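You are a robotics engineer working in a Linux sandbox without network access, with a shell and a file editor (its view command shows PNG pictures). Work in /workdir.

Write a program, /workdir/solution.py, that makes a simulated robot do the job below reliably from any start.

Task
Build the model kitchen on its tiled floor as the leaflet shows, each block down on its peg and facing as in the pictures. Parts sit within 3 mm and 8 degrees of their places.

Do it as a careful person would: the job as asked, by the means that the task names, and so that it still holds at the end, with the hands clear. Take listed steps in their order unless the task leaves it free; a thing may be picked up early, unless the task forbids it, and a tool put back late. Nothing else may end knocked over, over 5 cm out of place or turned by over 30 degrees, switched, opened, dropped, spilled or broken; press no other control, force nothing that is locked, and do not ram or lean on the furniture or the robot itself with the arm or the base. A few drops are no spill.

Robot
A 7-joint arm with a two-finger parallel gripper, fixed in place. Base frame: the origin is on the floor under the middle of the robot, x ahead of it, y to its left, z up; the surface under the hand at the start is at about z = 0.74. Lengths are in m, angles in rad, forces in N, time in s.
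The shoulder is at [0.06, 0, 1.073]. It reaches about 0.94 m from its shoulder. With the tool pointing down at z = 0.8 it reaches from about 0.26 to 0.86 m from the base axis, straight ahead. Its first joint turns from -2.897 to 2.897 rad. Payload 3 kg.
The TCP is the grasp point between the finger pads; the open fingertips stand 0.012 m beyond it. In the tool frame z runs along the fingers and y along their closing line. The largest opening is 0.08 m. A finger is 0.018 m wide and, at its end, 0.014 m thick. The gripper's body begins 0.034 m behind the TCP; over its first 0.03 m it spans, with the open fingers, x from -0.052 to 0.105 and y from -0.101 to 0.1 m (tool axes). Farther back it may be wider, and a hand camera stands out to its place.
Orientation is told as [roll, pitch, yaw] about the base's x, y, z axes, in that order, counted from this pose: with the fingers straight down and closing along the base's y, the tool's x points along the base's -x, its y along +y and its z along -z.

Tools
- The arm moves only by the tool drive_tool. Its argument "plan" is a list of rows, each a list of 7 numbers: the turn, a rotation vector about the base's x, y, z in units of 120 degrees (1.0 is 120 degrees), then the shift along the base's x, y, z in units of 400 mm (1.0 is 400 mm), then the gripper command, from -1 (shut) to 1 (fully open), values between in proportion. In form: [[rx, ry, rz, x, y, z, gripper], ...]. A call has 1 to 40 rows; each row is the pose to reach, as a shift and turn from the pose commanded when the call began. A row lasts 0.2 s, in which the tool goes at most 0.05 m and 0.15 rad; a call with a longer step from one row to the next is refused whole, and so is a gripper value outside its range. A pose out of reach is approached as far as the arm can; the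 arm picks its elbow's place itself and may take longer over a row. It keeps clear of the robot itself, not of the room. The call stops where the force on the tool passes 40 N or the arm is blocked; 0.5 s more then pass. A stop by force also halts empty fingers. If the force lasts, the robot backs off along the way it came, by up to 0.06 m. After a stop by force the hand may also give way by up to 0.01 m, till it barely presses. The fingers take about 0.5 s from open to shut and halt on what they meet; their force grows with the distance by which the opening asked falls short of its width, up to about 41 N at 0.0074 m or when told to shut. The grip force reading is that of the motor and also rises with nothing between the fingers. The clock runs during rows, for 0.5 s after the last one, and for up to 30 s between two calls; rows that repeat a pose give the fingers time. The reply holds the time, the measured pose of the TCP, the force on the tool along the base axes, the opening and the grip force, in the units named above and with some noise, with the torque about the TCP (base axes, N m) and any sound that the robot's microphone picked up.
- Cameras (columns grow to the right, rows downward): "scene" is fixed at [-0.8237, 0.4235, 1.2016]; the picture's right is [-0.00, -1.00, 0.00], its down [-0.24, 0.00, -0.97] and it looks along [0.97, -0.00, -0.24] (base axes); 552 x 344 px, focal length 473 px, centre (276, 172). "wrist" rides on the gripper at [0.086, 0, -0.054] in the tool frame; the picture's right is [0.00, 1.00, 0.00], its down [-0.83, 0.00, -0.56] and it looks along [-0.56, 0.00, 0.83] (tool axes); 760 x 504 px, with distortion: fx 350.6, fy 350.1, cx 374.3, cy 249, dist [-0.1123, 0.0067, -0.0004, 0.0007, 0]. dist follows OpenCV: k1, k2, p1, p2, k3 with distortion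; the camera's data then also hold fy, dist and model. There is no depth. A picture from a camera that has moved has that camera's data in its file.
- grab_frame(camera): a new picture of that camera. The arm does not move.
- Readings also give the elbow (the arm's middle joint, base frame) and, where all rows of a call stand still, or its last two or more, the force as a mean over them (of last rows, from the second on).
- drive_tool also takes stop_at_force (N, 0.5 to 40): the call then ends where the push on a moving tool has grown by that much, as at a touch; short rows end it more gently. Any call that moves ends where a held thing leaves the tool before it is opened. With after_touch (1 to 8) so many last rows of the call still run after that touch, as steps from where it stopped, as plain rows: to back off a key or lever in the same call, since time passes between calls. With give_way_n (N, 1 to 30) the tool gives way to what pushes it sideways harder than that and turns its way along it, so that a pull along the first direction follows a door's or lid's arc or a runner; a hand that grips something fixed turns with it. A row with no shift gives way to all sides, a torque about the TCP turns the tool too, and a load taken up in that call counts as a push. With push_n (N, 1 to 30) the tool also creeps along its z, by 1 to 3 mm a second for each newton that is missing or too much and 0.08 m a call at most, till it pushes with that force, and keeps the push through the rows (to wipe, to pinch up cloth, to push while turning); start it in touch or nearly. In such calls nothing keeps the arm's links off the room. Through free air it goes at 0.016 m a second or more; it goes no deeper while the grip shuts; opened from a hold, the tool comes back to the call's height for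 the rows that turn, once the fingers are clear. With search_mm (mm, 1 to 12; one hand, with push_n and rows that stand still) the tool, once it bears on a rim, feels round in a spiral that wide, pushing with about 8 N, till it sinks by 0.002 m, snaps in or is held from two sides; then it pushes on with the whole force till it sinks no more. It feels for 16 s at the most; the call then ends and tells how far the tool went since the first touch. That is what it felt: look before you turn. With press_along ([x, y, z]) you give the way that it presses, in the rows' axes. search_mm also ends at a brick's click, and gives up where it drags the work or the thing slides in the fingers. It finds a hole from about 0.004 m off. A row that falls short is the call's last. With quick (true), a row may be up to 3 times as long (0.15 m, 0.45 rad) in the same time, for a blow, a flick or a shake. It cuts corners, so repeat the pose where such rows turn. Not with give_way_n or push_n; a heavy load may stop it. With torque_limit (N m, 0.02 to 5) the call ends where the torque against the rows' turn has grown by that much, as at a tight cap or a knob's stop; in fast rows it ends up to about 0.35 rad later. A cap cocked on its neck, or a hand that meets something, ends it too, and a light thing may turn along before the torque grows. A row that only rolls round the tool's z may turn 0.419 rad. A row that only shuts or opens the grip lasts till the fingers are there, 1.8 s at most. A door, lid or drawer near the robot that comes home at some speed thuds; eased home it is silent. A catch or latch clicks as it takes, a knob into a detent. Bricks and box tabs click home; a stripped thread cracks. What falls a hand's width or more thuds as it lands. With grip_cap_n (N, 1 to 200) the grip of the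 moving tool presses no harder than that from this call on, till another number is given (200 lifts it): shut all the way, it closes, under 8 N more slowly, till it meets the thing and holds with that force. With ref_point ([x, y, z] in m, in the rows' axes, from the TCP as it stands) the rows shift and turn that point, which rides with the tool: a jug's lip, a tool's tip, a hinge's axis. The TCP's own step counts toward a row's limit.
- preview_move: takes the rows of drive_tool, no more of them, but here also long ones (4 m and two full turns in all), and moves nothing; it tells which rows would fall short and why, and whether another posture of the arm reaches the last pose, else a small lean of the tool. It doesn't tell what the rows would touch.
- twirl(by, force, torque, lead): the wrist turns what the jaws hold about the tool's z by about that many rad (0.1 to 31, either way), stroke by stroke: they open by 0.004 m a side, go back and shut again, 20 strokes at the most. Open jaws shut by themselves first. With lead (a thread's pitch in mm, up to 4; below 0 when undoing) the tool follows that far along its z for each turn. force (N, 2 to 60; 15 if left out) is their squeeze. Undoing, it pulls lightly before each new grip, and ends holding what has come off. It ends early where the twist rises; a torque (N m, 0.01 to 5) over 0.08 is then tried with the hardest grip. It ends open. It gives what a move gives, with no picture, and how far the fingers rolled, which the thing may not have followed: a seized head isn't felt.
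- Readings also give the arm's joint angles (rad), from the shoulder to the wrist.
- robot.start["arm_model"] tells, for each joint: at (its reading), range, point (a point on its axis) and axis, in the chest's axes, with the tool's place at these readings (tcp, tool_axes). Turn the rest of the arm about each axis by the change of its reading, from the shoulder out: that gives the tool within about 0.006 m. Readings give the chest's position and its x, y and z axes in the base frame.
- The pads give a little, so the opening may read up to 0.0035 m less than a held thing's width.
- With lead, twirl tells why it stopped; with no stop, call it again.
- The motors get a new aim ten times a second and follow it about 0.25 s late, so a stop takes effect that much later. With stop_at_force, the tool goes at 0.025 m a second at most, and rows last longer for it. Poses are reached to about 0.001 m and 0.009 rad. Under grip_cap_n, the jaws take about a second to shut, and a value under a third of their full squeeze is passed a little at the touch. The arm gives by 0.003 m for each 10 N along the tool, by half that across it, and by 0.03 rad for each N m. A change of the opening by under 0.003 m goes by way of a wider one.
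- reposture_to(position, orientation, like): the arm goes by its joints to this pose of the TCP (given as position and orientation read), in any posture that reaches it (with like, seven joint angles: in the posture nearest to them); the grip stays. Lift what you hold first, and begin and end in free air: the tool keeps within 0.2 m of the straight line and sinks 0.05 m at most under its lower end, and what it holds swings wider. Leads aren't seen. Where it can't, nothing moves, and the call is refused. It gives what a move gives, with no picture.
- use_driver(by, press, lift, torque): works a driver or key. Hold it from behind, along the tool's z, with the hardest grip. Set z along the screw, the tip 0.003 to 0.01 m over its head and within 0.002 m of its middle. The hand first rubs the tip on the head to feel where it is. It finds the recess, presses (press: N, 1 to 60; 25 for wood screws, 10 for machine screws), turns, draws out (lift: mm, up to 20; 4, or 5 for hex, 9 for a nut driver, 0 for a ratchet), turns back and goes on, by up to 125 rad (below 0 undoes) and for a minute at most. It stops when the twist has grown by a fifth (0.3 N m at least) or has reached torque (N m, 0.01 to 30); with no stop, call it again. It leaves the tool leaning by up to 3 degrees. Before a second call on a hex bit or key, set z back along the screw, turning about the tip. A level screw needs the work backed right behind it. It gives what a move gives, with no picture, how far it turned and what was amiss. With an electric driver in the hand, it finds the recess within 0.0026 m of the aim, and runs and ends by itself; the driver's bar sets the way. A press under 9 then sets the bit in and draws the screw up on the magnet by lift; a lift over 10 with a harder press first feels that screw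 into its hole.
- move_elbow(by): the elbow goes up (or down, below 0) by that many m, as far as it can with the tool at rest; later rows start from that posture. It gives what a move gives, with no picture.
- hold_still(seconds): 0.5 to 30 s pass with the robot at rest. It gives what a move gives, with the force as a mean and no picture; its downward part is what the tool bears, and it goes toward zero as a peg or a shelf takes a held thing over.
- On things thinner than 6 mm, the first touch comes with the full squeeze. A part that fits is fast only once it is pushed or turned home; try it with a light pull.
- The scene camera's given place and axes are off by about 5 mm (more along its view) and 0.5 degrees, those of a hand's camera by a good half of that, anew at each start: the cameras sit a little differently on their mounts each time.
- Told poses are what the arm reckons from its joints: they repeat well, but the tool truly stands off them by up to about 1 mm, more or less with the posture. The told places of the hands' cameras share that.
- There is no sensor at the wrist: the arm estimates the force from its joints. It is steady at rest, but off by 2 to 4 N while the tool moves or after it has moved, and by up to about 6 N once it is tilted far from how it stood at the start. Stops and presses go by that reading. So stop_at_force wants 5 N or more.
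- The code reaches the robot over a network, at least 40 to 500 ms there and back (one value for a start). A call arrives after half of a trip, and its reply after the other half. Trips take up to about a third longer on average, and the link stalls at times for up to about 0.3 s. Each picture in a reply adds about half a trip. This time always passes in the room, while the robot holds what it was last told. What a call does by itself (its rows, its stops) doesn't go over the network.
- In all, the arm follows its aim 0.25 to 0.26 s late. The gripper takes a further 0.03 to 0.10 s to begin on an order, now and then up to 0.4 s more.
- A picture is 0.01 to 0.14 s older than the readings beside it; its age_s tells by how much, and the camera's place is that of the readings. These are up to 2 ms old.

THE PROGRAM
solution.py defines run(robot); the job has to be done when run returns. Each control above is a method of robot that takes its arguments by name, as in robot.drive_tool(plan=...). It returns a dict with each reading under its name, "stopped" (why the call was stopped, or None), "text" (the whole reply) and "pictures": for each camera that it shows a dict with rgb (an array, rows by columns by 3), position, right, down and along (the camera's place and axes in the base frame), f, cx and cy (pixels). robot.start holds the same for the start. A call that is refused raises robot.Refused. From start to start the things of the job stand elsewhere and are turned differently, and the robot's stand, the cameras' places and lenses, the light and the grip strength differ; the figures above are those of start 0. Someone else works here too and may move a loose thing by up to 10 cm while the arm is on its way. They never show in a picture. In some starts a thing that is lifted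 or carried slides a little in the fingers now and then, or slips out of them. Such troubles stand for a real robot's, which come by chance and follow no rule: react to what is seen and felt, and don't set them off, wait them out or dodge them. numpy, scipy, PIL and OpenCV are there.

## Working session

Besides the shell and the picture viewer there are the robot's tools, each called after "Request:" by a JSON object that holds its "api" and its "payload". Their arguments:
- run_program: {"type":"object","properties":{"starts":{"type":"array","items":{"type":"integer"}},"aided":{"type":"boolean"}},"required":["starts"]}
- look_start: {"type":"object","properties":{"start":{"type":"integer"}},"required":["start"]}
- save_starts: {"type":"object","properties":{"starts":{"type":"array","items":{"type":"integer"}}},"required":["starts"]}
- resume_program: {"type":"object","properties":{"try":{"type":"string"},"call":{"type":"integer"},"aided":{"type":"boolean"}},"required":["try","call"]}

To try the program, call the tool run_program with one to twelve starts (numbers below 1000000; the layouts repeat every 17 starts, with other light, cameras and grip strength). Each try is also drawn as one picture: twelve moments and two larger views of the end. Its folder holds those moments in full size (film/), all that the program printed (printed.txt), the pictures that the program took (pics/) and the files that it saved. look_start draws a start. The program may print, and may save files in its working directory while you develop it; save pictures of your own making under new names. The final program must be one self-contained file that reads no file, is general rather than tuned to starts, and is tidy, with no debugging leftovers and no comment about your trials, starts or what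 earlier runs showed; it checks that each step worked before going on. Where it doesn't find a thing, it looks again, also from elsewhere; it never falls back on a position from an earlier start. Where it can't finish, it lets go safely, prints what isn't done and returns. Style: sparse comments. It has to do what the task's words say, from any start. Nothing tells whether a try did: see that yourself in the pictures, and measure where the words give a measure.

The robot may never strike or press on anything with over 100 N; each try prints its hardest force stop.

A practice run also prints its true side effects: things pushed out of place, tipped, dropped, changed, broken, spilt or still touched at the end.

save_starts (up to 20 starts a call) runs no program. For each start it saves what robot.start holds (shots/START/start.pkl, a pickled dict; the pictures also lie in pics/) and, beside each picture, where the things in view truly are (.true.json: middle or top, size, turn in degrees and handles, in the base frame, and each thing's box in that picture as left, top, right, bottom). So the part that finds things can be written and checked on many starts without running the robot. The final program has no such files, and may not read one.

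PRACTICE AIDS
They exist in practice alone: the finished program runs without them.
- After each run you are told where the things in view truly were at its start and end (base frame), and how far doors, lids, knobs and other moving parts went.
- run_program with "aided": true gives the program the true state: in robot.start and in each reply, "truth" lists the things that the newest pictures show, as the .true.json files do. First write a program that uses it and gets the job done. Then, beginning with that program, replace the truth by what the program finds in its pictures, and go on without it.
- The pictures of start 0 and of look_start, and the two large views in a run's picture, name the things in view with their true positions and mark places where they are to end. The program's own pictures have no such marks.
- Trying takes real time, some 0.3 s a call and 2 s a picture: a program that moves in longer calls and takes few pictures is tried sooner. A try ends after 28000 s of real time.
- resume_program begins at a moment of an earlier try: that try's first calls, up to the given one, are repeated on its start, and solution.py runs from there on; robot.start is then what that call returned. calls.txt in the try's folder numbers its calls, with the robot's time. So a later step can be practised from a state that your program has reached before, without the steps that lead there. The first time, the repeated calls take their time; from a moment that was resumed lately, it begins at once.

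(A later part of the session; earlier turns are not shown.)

```bash
cd /workdir; cat dev/stress.py; ls runs | tail -30
```

```text
exec(open('dev/runlib.py').read())
RUNS={int(n.split('start')[1])%17:n for n in ['033_start%d'%s for s in (68,70,71,72,74,76,77,78,79,80,81)]+['024_start%d'%s for s in (52,56,58,65,66,67)]}
CAMS=dict(hot=(.21,-.21,172),dark=(.02,-.05,72),same=None,cold=(-.02,-.02,175))
cam=CAMS[os.environ.get('CAM','hot')]
for s in map(int,sys.argv[1:]):
    t0=time.time(); R=Run(RUNS[s%17]); g=R.L['grey']; gain=np.ones(3)
    if cam:
        G=np.exp(g[2]); gain=((cam[2]+6)*np.exp([cam[0],0,cam[1]])-6)/(G*np.exp([g[0],0,g[1]])-6)
    def view(n):
        p=load_pic(R.files[n-1]); p['rgb']=np.uint8(np.clip(p['rgb']*gain+np.random.default_rng(n).normal(0,2,p['rgb'].shape),0,255))
        return View(p,np.eye(4),fingers(R.states[n]['width']).moved(inverse(R.L['camera'])))
    k=next(n for n in R.states if R.states[n]['floor'] is not None)-5
    floor,clarity=find_floor(view(k),BENCH_HEIGHT-TABLE_LEVEL); V=[view(n) for n in range(k+1,k+5)]
    floor,mount=calibrate(V,floor); grey=floor_grey(V,floor); V+=[view(n) for n in range(k+5,k+19)]
    for v in V: v.grey=grey; v.T=v.told@mount
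    sc=Scene(); sc.bench=b=Bench(V[:4],floor,np.array([.06,0,1.07])); b.find_leaflet(V); b.find_surroundings(V)
    S=Scout(None,sc); S.surveys=1; S.update(V,*WHOLE_BENCH)
    n=next((n for n in range(19,min(60,len(R.states))) if len(R.states[n]['parts'])>=19),None) or 33; ref=R.scene(n).parts
    bad=[f'{p.kind.name}' for p in sc.parts if min([np.linalg.norm(p.centre-q.centre) for q in ref if q.kind is p.kind]+[1])>.008]
    low=sorted((round(float(rate(p,V,sc.occluders(p))),2),p.kind.name[:9]) for p in sc.parts if p.kind not in SMALL)[:3]
    print(s%17,f'{time.time()-t0:.0f}s clarity {clarity:.2f} floor {distance(floor,R.states[k+5]["floor"])*1000:.1f} frame {distance(b.frame,R.bench.frame)*1000:.0f} trays {len(b.trays)} missing',[k.name for k in sc.missing()],'odd',bad,low,flush=True)
024_start54
024_start55
024_start56
024_start58
024_start60
024_start62
024_start63
024_start65
024_start66
024_start67
025_start55
026_start63
027_start63
028_start63
029_start63
030_start63
031_start63
032_start63
033_start68
033_start70
033_start71
033_start72
033_start74
033_start76
033_start77
033_start78
033_start79
033_start80
033_start81
033_start82
```

```bash
cd /workdir; wc -l src/*.py; cat src/00_head.py src/10_parts.py
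```

```text
   178 src/00_head.py
    24 src/10_parts.py
   296 src/20_view.py
   129 src/25_bench.py
   160 src/28_kinds.py
   361 src/30_find.py
   104 src/35_chain.py
   188 src/40_arm.py
   326 src/45_plan.py
   288 src/50_scout.py
   262 src/60_job.py
  2316 total
"""Builds the model kitchen of the leaflet on its tiled floor."""
import collections
import contextlib
import copy
import functools
import itertools
import math

import cv2
import numpy as np
from scipy import ndimage, special
from scipy.spatial.transform import Rotation

cv2.setNumThreads(1)

MM = 0.001
UP = np.array([0.0, 0.0, 1.0])
CORNERS = np.array(list(itertools.product((-1.0, 1.0), repeat=3)))


class Mishap(Exception):
    """A step did not work, and is to be tried again."""


class Unfinished(Exception):
    """The job can't be finished."""


# ---------------------------------------------------------------- geometry

def unit(v):
    return v / np.maximum(np.linalg.norm(v, axis=-1, keepdims=True), 1e-12)


def wrap(angle):
    return (angle + math.pi) % (2 * math.pi) - math.pi


def turn(w):
    return Rotation.from_rotvec(w).as_matrix()


def turn_z(angle):
    return turn(np.multiply.outer(angle, UP))


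def turn_vector(R):
    return Rotation.from_matrix(R).as_rotvec()


def pose(R=np.eye(3), p=(0.0, 0.0, 0.0)):
    R, p = np.asarray(R), np.asarray(p)
    T = np.zeros(np.broadcast_shapes(R.shape[:-2], p.shape[:-1]) + (4, 4))
    T[..., :3, :3], T[..., :3, 3], T[..., 3, 3] = R, p, 1.0
    return T


def inverse(T):
    R = np.swapaxes(T[..., :3, :3], -1, -2)
    return pose(R, -(R @ T[..., :3, 3:])[..., 0])


def apply(T, points):
    return np.asarray(points) @ np.swapaxes(T[..., :3, :3], -1, -2) + (T[:3, 3] if T.ndim == 2 else T[..., None, :3, 3])


def shifted(T, by):
    return pose(T[..., :3, :3], T[..., :3, 3] + by)


def backed(T, by):
    return shifted(T, -by * T[..., :3, 2])


def twisted(T, step, about):
    """T turned by step[3:] about a point and then shifted by step[:3]."""
    R = turn(step[..., 3:])
    return pose(R, about + step[..., :3] - R @ about) @ T


def grid(*axes):
    return np.stack(np.meshgrid(*axes, indexing="ij"), -1)


def in_batches(function, items, size=10000):
    return np.concatenate([function(items[i:i + size]) for i in range(0, max(len(items), 1), size)])


def heading(T):
    return math.atan2(T[1, 0], T[0, 0])


def angle_between(A, B):
    return float(np.linalg.norm(turn_vector(A[:3, :3] @ B[:3, :3].T)))


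def distance(A, B):
    return np.linalg.norm(A[..., :3, 3] - B[..., :3, 3], axis=-1)


class Boxes:
    """Oriented boxes: their poses (n, 4, 4) and half sizes (n, 3)."""

    def __init__(self, poses=(), halves=()):
        self.poses = np.reshape(poses, (-1, 4, 4))
        self.halves = np.reshape(halves, (-1, 3))

    @staticmethod
    def spanning(spans):
        spans = np.reshape(spans, (-1, 3, 2)) * MM
        return Boxes(pose(p=spans.mean(2)), np.abs(spans[..., 1] - spans[..., 0]) / 2)

    def __add__(self, other):
        return Boxes(np.concatenate([self.poses, other.poses]), np.concatenate([self.halves, other.halves]))

    def __len__(self):
        return len(self.halves)

    def __getitem__(self, index):
        return Boxes(self.poses[index], self.halves[index])

    def moved(self, T):
        return Boxes(T @ self.poses, self.halves)

    def grown(self, by):
        return Boxes(self.poses, self.halves + by)

    def corners(self):
        return apply(self.poses, CORNERS * self.halves[:, None]).reshape(-1, 3)

    def local(self, points):
        return (points - self.poses[:, None, :3, 3]) @ self.poses[:, :3, :3]

    def contain(self, points):
        return in_batches(lambda some: (np.abs(self.local(some)) <= self.halves[:, None]).all(2).any(0), points)

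    def hide(self, eye, points):
        """Which of the points lie behind or inside a box, as seen from the eye."""
        if len(points) > 10000:
            return in_batches(functools.partial(self.hide, eye), points)
        middle = points.mean(0)
        sight, to_box = middle - eye, self.poses[:, :3, 3] - eye
        along = np.clip(to_box @ sight / (sight @ sight), 0, 1)
        spread = np.linalg.norm(points - middle, axis=1).max()
        near = self[np.linalg.norm(to_box - along[:, None] * sight, axis=1) < spread + np.linalg.norm(self.halves, axis=1)]
        start = near.local(eye[None])
        step = 1 / (near.local(points) - start + 1e-12)
        centre, width = -start * step, np.abs(near.halves[:, None] * step)
        low, high = centre - width, centre + width
        enter = np.maximum(np.maximum(low[..., 0], low[..., 1]), low[..., 2])
        leave = np.minimum(np.minimum(high[..., 0], high[..., 1]), high[..., 2])
        return ((enter < leave) & (enter < 1) & (leave > 0)).any(0)

    def clearance(self, placements, others, cap=0.03):
        """For each placement of these boxes, a lower bound of their distance from the others."""
        result = np.full(len(placements), cap)
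        mine = placements[:, None] @ self.poses
        offset = others.local(mine[..., :3, 3].reshape(-1, 3))
        rough = np.linalg.norm(np.maximum(np.abs(offset) - others.halves[:, None], 0), axis=2)
        j, k = np.nonzero(rough < np.tile(np.linalg.norm(self.halves, axis=1), len(placements)) + cap)
        for s in range(0, len(j), 20000):
            jj, kk = j[s:s + 20000], k[s:s + 20000]
            R = np.swapaxes(others.poses[jj, :3, :3], 1, 2) @ mine.reshape(-1, 4, 4)[kk, :3, :3]
            t, a, b, A = offset[jj, kk], others.halves[jj], self.halves[kk % len(self)], np.abs(R)
            gap = np.maximum((np.abs(t) - a - (A @ b[..., None])[..., 0]).max(1),
                             (np.abs((t[:, None] @ R)[:, 0]) - b - (a[:, None] @ A)[:, 0]).max(1))
            u, v = [1, 2, 0], [2, 0, 1]
            cross = (np.abs(t[:, v, None] * R[:, u] - t[:, u, None] * R[:, v])
                     - a[:, u, None] * A[:, v] - a[:, v, None] * A[:, u]
                     - b[:, None, u] * A[:, :, v] - b[:, None, v] * A[:, :, u])
            sine = np.sqrt(np.maximum(1 - R * R, 1e-9))
            gap = np.maximum(gap, np.where(sine > 0.02, cross / sine, -1.0).max((1, 2)))
            np.minimum.at(result, kk // len(self), gap)
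        return result


def join(groups):
    return sum(groups, Boxes())


# ---------------------------------------------------------------- the kit and its leaflet (sizes in mm)

PEG_HEIGHT = 5


def block(width, depth, low, high, x=0.0, y=0.0):
    return x - width / 2, x + width / 2, y - depth / 2, y + depth / 2, low, high


def peg(level, x=0.0, y=0.0, width=14, depth=14):
    return block(width, depth, level, level + PEG_HEIGHT, x, y)


ROW, ISLAND_ROW, MIDDLE, ISLAND_MIDDLE = 62.0, -50.0, 20.5, -30.5
FLOOR_PEGS = ([(x, ROW) for x in (-118.5, -77.5, -36.5, MIDDLE, 77.5, 118.5)]
              + [(ISLAND_MIDDLE + x, ISLAND_ROW) for x in (-51, 0, 51)])
FLOOR = Boxes.spanning([block(290, 190, -15, 0)] + [peg(0, x, y) for x, y in FLOOR_PEGS])
TILE_LINES = ([((x, -94, 0), (x, 94, 0), UP, True) for x in range(-120, 121, 40)]
              + [((-144, y, 0), (144, y, 0), UP, True) for y in range(-80, 81, 40)])
BENCH_HEIGHT, MAT_LEVEL, TABLE_LEVEL, TRAY_HEIGHT = 0.74, -0.015, -0.025, 0.06
WORK_MAT, MAT_LABEL = Boxes.spanning(block(900, 320, -10, 0)), Boxes.spanning(block(106, 23, -1, 0, -387, -147))
LEAFLET = Boxes.spanning(block(420, 3, 0, 300, y=1.5))
```

```bash
cd /workdir; head -30 runs/033_start78/log.txt | cut -c1-220; cat src/20_view.py
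```

```text
  1 t=3 cpu=1 n=10  [0.5191, -0.0299, 1.1016] w 0.0799 F [0.1, -1.9, -0.2] q 0.0 -0.0 -0.1 2.0 -0.0 1.6 0.0  
  2 pic 1
  3 t=6 cpu=1 n=13  [0.4486, -0.2458, 1.1019] w 0.0799 F [0.7, 0.3, 0.9] q -0.2 -0.0 -0.3 2.0 -0.0 1.6 0.0  
  4 pic 2
  5 t=12 cpu=1 n=20  [0.4776, 0.1943, 1.1018] w 0.0799 F [-0.3, 0.8, 1.0] q 0.2 -0.0 0.2 2.0 0.0 1.6 -0.0  
  6 pic 3
  7 t=18 cpu=2 n=26  [0.53, 0.2469, 0.9775] w 0.0799 F [0.8, -1.7, -0.7] q 0.3 0.1 0.2 2.3 -0.1 0.8 -1.8  
  8 pic 4
  9 t=24 cpu=2 n=27  [0.4234, 0.3486, 0.9782] w 0.0799 F [0.3, -1.8, -0.6] q 0.4 -0.0 0.3 2.3 0.0 0.8 1.1  
  10 t=27 cpu=2 n=7  [0.4066, 0.3648, 0.9769] w 0.0799 F [-0.6, -1.1, -0.7] q 0.5 -0.0 0.3 2.3 0.1 0.8 1.5  
  11 pic 5
  12 t=32 cpu=2 n=23  [0.4737, 0.31, 0.9601] w 0.0799 F [-2.5, -0.3, -1.0] q 0.3 0.3 0.3 2.0 -0.1 1.3 -0.0  
  13 pic 6
  14 t=35 cpu=2 n=9  [0.4178, 0.2523, 0.9494] w 0.0799 F [-1.4, 1.4, -0.1] q 0.3 -0.1 0.3 2.6 0.1 0.7 -0.2  
  15 pic 7
  16 t=39 cpu=2 n=13  [0.568, 0.4038, 1.0268] w 0.0799 F [-1.8, -2.0, -0.4] q 0.3 0.2 0.4 2.0 -0.1 0.6 -0.1  
  17 pic 8
  18 t=43 cpu=3 n=12  [0.5934, 0.4279, 0.9946] w 0.0799 F [1.0, 0.2, -0.8] q 0.6 0.9 0.3 0.8 -0.2 1.9 -0.0  
  19 pic 9
  20 t=48 cpu=3 n=21  [0.4133, 0.482, 1.0007] w 0.0799 F [0.0, 0.7, -0.9] q 0.3 0.3 0.6 2.0 -0.1 0.9 -1.1  
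  21 pic 10
  22 t=55 cpu=3 n=29  [0.4862, 0.594, 1.0084] w 0.0799 F [1.9, -1.2, -1.3] q 0.6 0.9 0.4 0.9 0.3 1.6 0.9  
  23 pic 11
  24 t=58 cpu=3 n=13  [0.3298, 0.7374, 1.0087] w 0.0799 F [0.3, -1.7, -1.0] q 0.9 0.9 0.4 1.1 0.3 1.2 1.4  
  25 pic 12
  26 t=62 cpu=3 n=12  [0.1492, 0.7228, 1.0202] w 0.0799 F [-0.6, 1.3, -0.7] q 1.3 0.6 0.2 1.3 -0.0 1.2 1.9  
  27 pic 13
  28 t=66 cpu=3 n=17  [0.1201, 0.5837, 1.0161] w 0.0799 F [-0.5, -0.1, -1.7] q 1.0 0.2 0.4 1.9 0.0 1.1 0.6  
  29 pic 14
  30 t=70 cpu=4 n=13  [0.2607, 0.4145, 1.0159] w 0.0799 F [-0.6, -0.4, 0.4] q 0.8 -0.1 0.3 2.4 0.1 1.0 0.2  


# ---------------------------------------------------------------- pictures

HIDDEN, THING, WOOD, MAT = range(4)
WOOD_HUE, MAT_HUE = (0.073, -0.173), (-0.37, -0.153)


def tint(rgb):
    """Red and blue against green, as logarithms, and the logarithm of green."""
    r, g, b = np.moveaxis(np.log(np.asarray(rgb, np.float32) + 6), -1, 0)
    return np.stack([r - g, b - g, g], -1)


def has_hue(tints, hue, least, aside):
    along = tints[..., :2] @ np.float32(hue) / np.dot(hue, hue)
    return (along > least) & (along < 2.3) & (np.abs(tints[..., :2] @ unit(np.float32([-hue[1], hue[0]]))) < aside)


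class View:
    """A picture with its camera. `mount` corrects the told place of the camera; `grey` is the tiled floor's tint."""

    def __init__(self, picture, mount=np.eye(4), blind=Boxes(), grey=None):
        self.rgb, self.grey = np.ascontiguousarray(picture["rgb"], dtype=np.uint8), grey
        axes = Rotation.from_matrix(np.array([picture["right"], picture["down"], picture["along"]]).T).as_matrix()
        self.told = pose(axes, picture["position"])
        self.T = self.told @ mount
        self.focal = np.array([picture["f"], picture.get("fy", picture["f"])])
        self.centre = np.array([picture["cx"], picture["cy"]])
        self.dist = np.array(picture.get("dist", np.zeros(5)), dtype=float)
        self.size = np.array(self.rgb.shape[1::-1])
        self.free = cv2.circle(np.zeros(self.rgb.shape[:2], np.uint8), self.centre.astype(int), int(1.17 * self.focal[0]), 1, -1)
        self.free[self.silhouette(blind.moved(self.told))] = 0

    @property
    def eye(self):
        return self.T[:3, 3]

    def within(self, frame):
        """The same picture, for points that are given in another frame."""
        view = copy.copy(self)
        view.T = inverse(frame) @ self.T
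        return view

    def project(self, points):
        q = (points - self.eye) @ self.T[:3, :3]
        depth = np.maximum(q[..., 2], 1e-4)
        x, y = np.clip(q[..., 0] / depth, -4, 4), np.clip(q[..., 1] / depth, -4, 4)
        k1, k2, p1, p2, k3 = self.dist
        r2 = np.minimum(x * x + y * y, 2.6)
        gain = 1 + r2 * (k1 + r2 * (k2 + r2 * k3)) + 2 * (p1 * y + p2 * x)
        return np.stack([x * gain + p2 * r2, y * gain + p1 * r2], -1) * self.focal + self.centre

    def slope(self, points):
        """How the pixel of each point changes as the point moves: (n, 2, 3)."""
        uv = self.project(points[:, None] + np.vstack([np.zeros(3), np.eye(3) * 1e-5]))
        return np.swapaxes(uv[:, 1:] - uv[:, :1], 1, 2) / 1e-5

    def rays(self, uv):
        K = np.array([[self.focal[0], 0, self.centre[0]], [0, self.focal[1], self.centre[1]], [0, 0, 1]])
        xy = cv2.undistortPointsIter(np.reshape(uv, (-1, 1, 2)).astype(float), K, self.dist, None, None, (3, 30, 1e-6))
        return np.column_stack([xy[:, 0], np.ones(len(xy))]) @ self.T[:3, :3].T

    def on_level(self, uv, z):
        rays = self.rays(uv)
        return self.eye + rays * ((z - self.eye[2]) / np.minimum(rays[:, 2], -1e-3))[:, None]

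    def silhouette(self, boxes):
        mask = np.zeros(self.rgb.shape[:2], np.uint8)
        for box in boxes.corners().reshape(-1, 8, 3):
            outline = self.project((box[:, None] + box).reshape(-1, 3) / 2)
            cv2.fillConvexPoly(mask, cv2.convexHull(np.clip(outline, -3000, 3000).astype(np.int32)), 1)
        return mask > 0

    def lookup(self, image, uv):
        """The image's values at the nearest pixels, and 0 outside of it."""
        u, v = (uv[..., 0] + 0.5).astype(np.int32), (uv[..., 1] + 0.5).astype(np.int32)
        inside = (u >= 4) & (v >= 4) & (u < self.size[0] - 4) & (v < self.size[1] - 4)
        values = image[v * inside, u * inside]
        return values * inside.reshape(inside.shape + (1,) * (image.ndim - 2))

    def shows(self, uv):
        return self.lookup(self.free, uv) > 0

    def colours(self, uv):
        grid = np.reshape(uv, (len(uv), -1, 2)).astype(np.float32)
        values = cv2.remap(self.rgb, grid, None, cv2.INTER_LINEAR, borderMode=cv2.BORDER_REPLICATE)
        return values.reshape(uv.shape[:-1] + (3,)).astype(np.float32)

    def flattened(self, T, xs, ys):
        """The picture laid onto the plane z = 0 of a frame, and where it shows that plane."""
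        uv = self.project(apply(T, grid(xs, ys, [0.0])[:, :, 0]))
        return self.colours(uv), self.shows(uv)

    def tints(self):
        """The tints against the floor's; overexposed green is made up from blue, and red from both."""
        rgb = cv2.GaussianBlur(self.rgb.astype(np.float32), (0, 0), 1.0)
        tints = tint(rgb) - self.grey
        tints -= (np.maximum(tints[..., 1] - 0.01, 0) * (rgb[..., 1] > 246))[..., None] * np.float32([1, 1, -1])
        tints[..., 0] = np.where(rgb[..., 0] > 246, np.maximum(tints[..., 0], -0.03 - 0.5 * tints[..., 1]), tints[..., 0])
        return tints.astype(np.float16)

    def cover(self):
        """Each pixel as HIDDEN by the hand, taken by a THING, or bare WOOD or MAT."""
        tints = self.tints.astype(np.float32)
        wood, mat = has_hue(tints, WOOD_HUE, 0.6, 0.1), has_hue(tints, MAT_HUE, 0.55, 0.13)
        return np.uint8(np.select([wood, mat], [WOOD, MAT], THING) * self.free)

    def edge_map(self):
        """At half size, for six directions: how near each pixel is to an edge that runs that way."""
        image = cv2.GaussianBlur(self.rgb.astype(np.float32), (0, 0), 1.1)
        image = np.log(image + 30)
        dx, dy = cv2.Sobel(image, -1, 1, 0), cv2.Sobel(image, -1, 0, 1)
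        xx, yy, xy = (dx * dx).sum(2), (dy * dy).sum(2), (dx * dy).sum(2)
        power, angle = xx + yy, 0.5 * np.arctan2(2 * xy, xx - yy)
        crest = cv2.Canny(*(np.int16(1000 * np.sqrt(power) * f(angle)) for f in (np.cos, np.sin)), 60, 110, L2gradient=True)
        near_thing = cv2.dilate(cv2.morphologyEx(np.uint8(self.cover == THING), cv2.MORPH_OPEN, np.ones((3, 3))), np.ones((5, 5)))
        strength = 255 * power / (power + 0.035) * (crest > 0) * self.free * (0.35 + 0.65 * near_thing)
        layers = []
        for k in range(6):
            layer = np.uint8(strength * (np.abs(np.sin(angle - k * math.pi / 6)) > 0.92))
            for radius in range(7):
                shape = cv2.getStructuringElement(cv2.MORPH_CROSS if radius % 2 else cv2.MORPH_RECT, (3, 3))
                layer = np.maximum(layer, cv2.subtract(cv2.dilate(layer, shape), 30))
            layers.append(np.where(self.free, np.maximum(layer, 1), 0)[::2, ::2])
        return np.pad(np.array(layers), ((0, 0), (1, 1), (1, 1)))

    def find_edges(self, points, tangents, thin, reach):
        """Searches across each model edge for an edge (or a thin dark line) in the picture.

        Returns the offsets in pixels, their strengths and how the offsets change as the points move."""
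        uv, slope = self.project(points), self.slope(points)
        along = unit((slope @ tangents[..., None])[..., 0])
        across = along[:, ::-1] * (-1, 1)
        steps = np.arange(-math.ceil(reach) - 3, math.ceil(reach) + 4)
        strip = (uv[:, None, None] + steps[:, None, None] * across[:, None, None]
                 + np.array([-2.0, 0.0, 2.0])[:, None] * along[:, None, None])
        profile = self.colours(strip).sum(2) / 3
        level = profile[:, 2:-2].sum(2) / 3
        contrast = np.linalg.norm(profile[:, 3:-1] - profile[:, 1:-3], axis=2)
        dip = np.maximum((profile[:, 4:] + profile[:, :-4]).sum(2) / 3 - 2 * level, 0)
        contrast = np.where(thin[:, None], dip, contrast)
        left, middle, right = contrast[:, :-2], contrast[:, 1:-1], contrast[:, 2:]
        offset = steps[3:-3] + np.clip(0.5 * (right - left) / np.maximum(2 * middle - left - right, 1e-6), -0.5, 0.5)
        ratio = (middle / (level[:, 1:-1] + 40) / 0.09) ** 2
        strength = ratio / (1 + ratio) * (middle >= left) * (middle >= right) * (np.abs(offset) <= reach)
        best = np.argmax(strength * ratio ** 0.1 * np.exp(-(offset / reach) ** 2), axis=1)
        rows = np.arange(len(best))
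        return offset[rows, best], strength[rows, best], (across[:, None] @ slope)[:, 0]


class Outline:
    """Sample points along the edges of a shape, with the faces that meet there. Round things show only their silhouettes."""

    def __init__(self, boxes, spacing, lines=(), tubes=(), core=Boxes()):
        segments = []
        for T, half in zip(boxes.poses, boxes.halves):
            for a in range(3):
                for s, t in itertools.product((-1, 1), repeat=2):
                    n1, n2 = s * T[:3, (a + 1) % 3], t * T[:3, (a + 2) % 3]
                    middle = T[:3, 3] + n1 * half[(a + 1) % 3] + n2 * half[(a + 2) % 3]
                    if half[a] > 3.1 * MM:
                        segments.append((middle, T[:3, a] * half[a], n1, n2, False, False))
        for start, end, normal, thin in lines:
            segments.append((np.add(start, end) * MM / 2, np.subtract(end, start) * MM / 2, normal, normal, thin, False))
        for start, end, radius in tubes:
            middle, half = np.add(start, end) * MM / 2, np.subtract(end, start) * MM / 2
            normals = turn(np.outer(np.arange(25) * math.pi / 12, unit(half))) @ (1, 0, 0)
            segments += [(middle + radius * MM * normals[k], half, normals[k - 1], normals[k + 1], False, True)
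                         for k in range(1, 24, 2)]
        rows = []
        for middle, half, *traits in segments:
            length = np.linalg.norm(half)
            n, inner = max(2, round(2 * length / spacing)), half * (1 - min(0.3, MM / length))
            rows += [(middle + inner * ((2 * k + 1) / n - 1), half / length, *traits) for k in range(n)]
        self.points, self.tangents, self.n1, self.n2, self.thin, self.smooth = (np.array(column) for column in zip(*rows))
        self.solid, self.size = (boxes + core).grown(-0.3 * MM), len(rows) - 0.75 * self.smooth.sum()

    def near(self, point, radius):
        outline, kept = copy.copy(self), np.linalg.norm(self.points - point, axis=1) < radius
        for name in ("points", "tangents", "n1", "n2", "thin", "smooth"):
            setattr(outline, name, getattr(self, name)[kept])
        return outline

    def visible(self, view, T, others=Boxes()):
        """Indices of the samples in sight, and which of those lie on the silhouette."""
        eye = apply(inverse(T), view.eye)
        sight = unit(eye - self.points)
        a, b = (sight * self.n1).sum(1), (sight * self.n2).sum(1)
        front, back = np.maximum(a, b), np.minimum(a, b)
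        facing = np.where(self.smooth, front * back < 0, (front > 0.1) & (np.abs(back - 0.05) > 0.05))
        index = np.flatnonzero(facing & view.shows(view.project(apply(T, self.points))))
        if len(index):
            index = index[~(self.solid + others.moved(inverse(T))).hide(eye, self.points[index] + sight[index] * 0.6 * MM)]
        return index, back[index] < 0


def edge_rows(outline, T, view, index, reach, about):
    """Weighted linear equations for a small motion of T that brings its edges onto the picture's."""
    points = apply(T, outline.points[index])
    offset, strength, slope = view.find_edges(points, outline.tangents[index] @ T[:3, :3].T, outline.thin[index], reach)
    return np.hstack([slope, np.cross(points - about, slope)]), offset, strength


def robust_step(J, offset, strength, scale, stiffness, pull):
    """Solves J step = offset, outliers aside, against springs that pull the step towards `pull`."""
    step = np.zeros(J.shape[1])
    for spread in (2.0, 1.3, 1.0, 1.0):
        weighted = J.T * (strength / (1 + ((offset - J @ step) / (scale * spread)) ** 2) ** 2)
        step = np.linalg.solve(weighted @ J + np.diag(stiffness), weighted @ offset + stiffness * pull)
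    return step


LOOSE, SNUG, TIGHT = np.repeat([0.02, 0.4], 3), np.repeat([0.003, 0.08], 3), np.repeat([0.001, 0.01], 3)
SLIDING = np.array([1, 1, 0.01, 0.01, 0.01, 1])


def fit(outline, T, views, others=Boxes(), reaches=(6, 4, 3, 2), play=LOOSE):
    """Refines a pose on the edges in the views; `play` is how far each coordinate is expected to be off."""
    about = apply(T, outline.points.mean(0))
    total = np.zeros(6)
    for reach in reaches:
        seen = [(view, outline.visible(view, T, others)[0]) for view in views]
        rows = [edge_rows(outline, T, view, index, reach, about + total[:3]) for view, index in seen if len(index)]
        if not rows:
            break
        J, offset, strength = (np.concatenate(column) for column in zip(*rows))
        step = robust_step(J, offset, strength, 0.4 * reach, (0.5 * reach / play) ** 2, -total)
        T = twisted(T, step, about + total[:3])
        total += step
    return T


def agreement(outline, T, views, others=Boxes(), reach=1.5):
    """The share of the edges in sight that the pictures bear out, and how much of them is in sight."""
    found = expected = 0.0
    for view in views:
        index, silhouette = outline.visible(view, T, others)
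        if len(index):
            _, offset, strength = edge_rows(outline, T, view, index, reach + 0.5, T[:3, 3])
            weight = np.where(silhouette, 1.0, 0.5)
            found += weight @ (strength * np.exp(-0.5 * (offset / reach) ** 2))
            expected += weight.sum()
    return found / (expected + 1.0), expected


def support(outline, T, views, others):
    """Like the agreement, but higher for a pose that accounts for more edges."""
    share, amount = agreement(outline, T, views, others)
    return 1.6 * (share - 0.3) * amount / outline.size


BOX_EDGES = np.array([(i, j) for i, j in itertools.combinations(range(8), 2) if np.abs(CORNERS[i] - CORNERS[j]).sum() == 2])
EDGE_MIDDLES = CORNERS[BOX_EDGES].mean(1)


def rough_score(half, views, poses):
    """For many poses of a box: how much of its edges lies near edges in the pictures."""
    if len(poses) > 3000:
        return in_batches(functools.partial(rough_score, half, views), poses, 3000)
    points = apply(poses, np.vstack([CORNERS, EDGE_MIDDLES]) * half)
    found, expected = np.zeros(len(poses)), np.full(len(poses), 30.0)
    for view in views:
        eye = ((view.eye - poses[:, None, :3, 3]) @ poses[:, :3, :3]).astype(np.float32)
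        faces = ((eye * np.float32(EDGE_MIDDLES) > half) @ np.ones(3, np.float32))
        uv = np.float32(view.project(points) / 2 + 1.5)
        first, middle, last = uv[:, BOX_EDGES[:, 0]], uv[:, 8:], uv[:, BOX_EDGES[:, 1]]
        du, dv = np.moveaxis(last - first, -1, 0)
        weight = np.minimum(np.hypot(du, dv), 45) * np.float32([0, 1, 0.5])[faces.astype(int)]
        layer = np.rint(np.arctan2(dv, du) * (6 / math.pi) + 12).astype(np.int32) % 6
        _, rows, columns = view.edge_map.shape
        for end, f in itertools.product((first, last), (0.25, 0.75)):
            at = f * end + (1 - f) * middle
            u, v = np.clip(at[..., 0], 0, columns - 1).astype(np.int32), np.clip(at[..., 1], 0, rows - 1).astype(np.int32)
            near = view.edge_map.take((layer * rows + v) * columns + u)
            found += (weight * near).sum(1) / 255
            expected += (weight * (near > 0)).sum(1)
    return found / expected


def climb(score, half, poses, spread, rounds=7, tries=40):
    """Moves each pose of a box to where its score is higher, by random steps that shrink."""
    random = np.random.default_rng(0)
    for k in range(rounds):
        steps = random.normal(size=(len(poses), tries, 6)) * np.repeat(spread, 3) * 0.76 ** k
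        steps *= random.random(steps.shape) < 0.6
        steps[:, 0] = 0
        pivots = apply(poses, random.uniform(-1, 1, (tries, 3)) * half)
        R = turn(steps[..., 3:].reshape(-1, 3)).reshape(len(poses), tries, 3, 3)
        moved = pose(R, pivots + steps[..., :3] - (R @ pivots[..., None])[..., 0]) @ poses[:, None]
        scores = score(moved.reshape(-1, 4, 4)).reshape(len(poses), tries)
        poses = moved[np.arange(len(poses)), scores.argmax(1)]
    return poses, scores.max(1)
```

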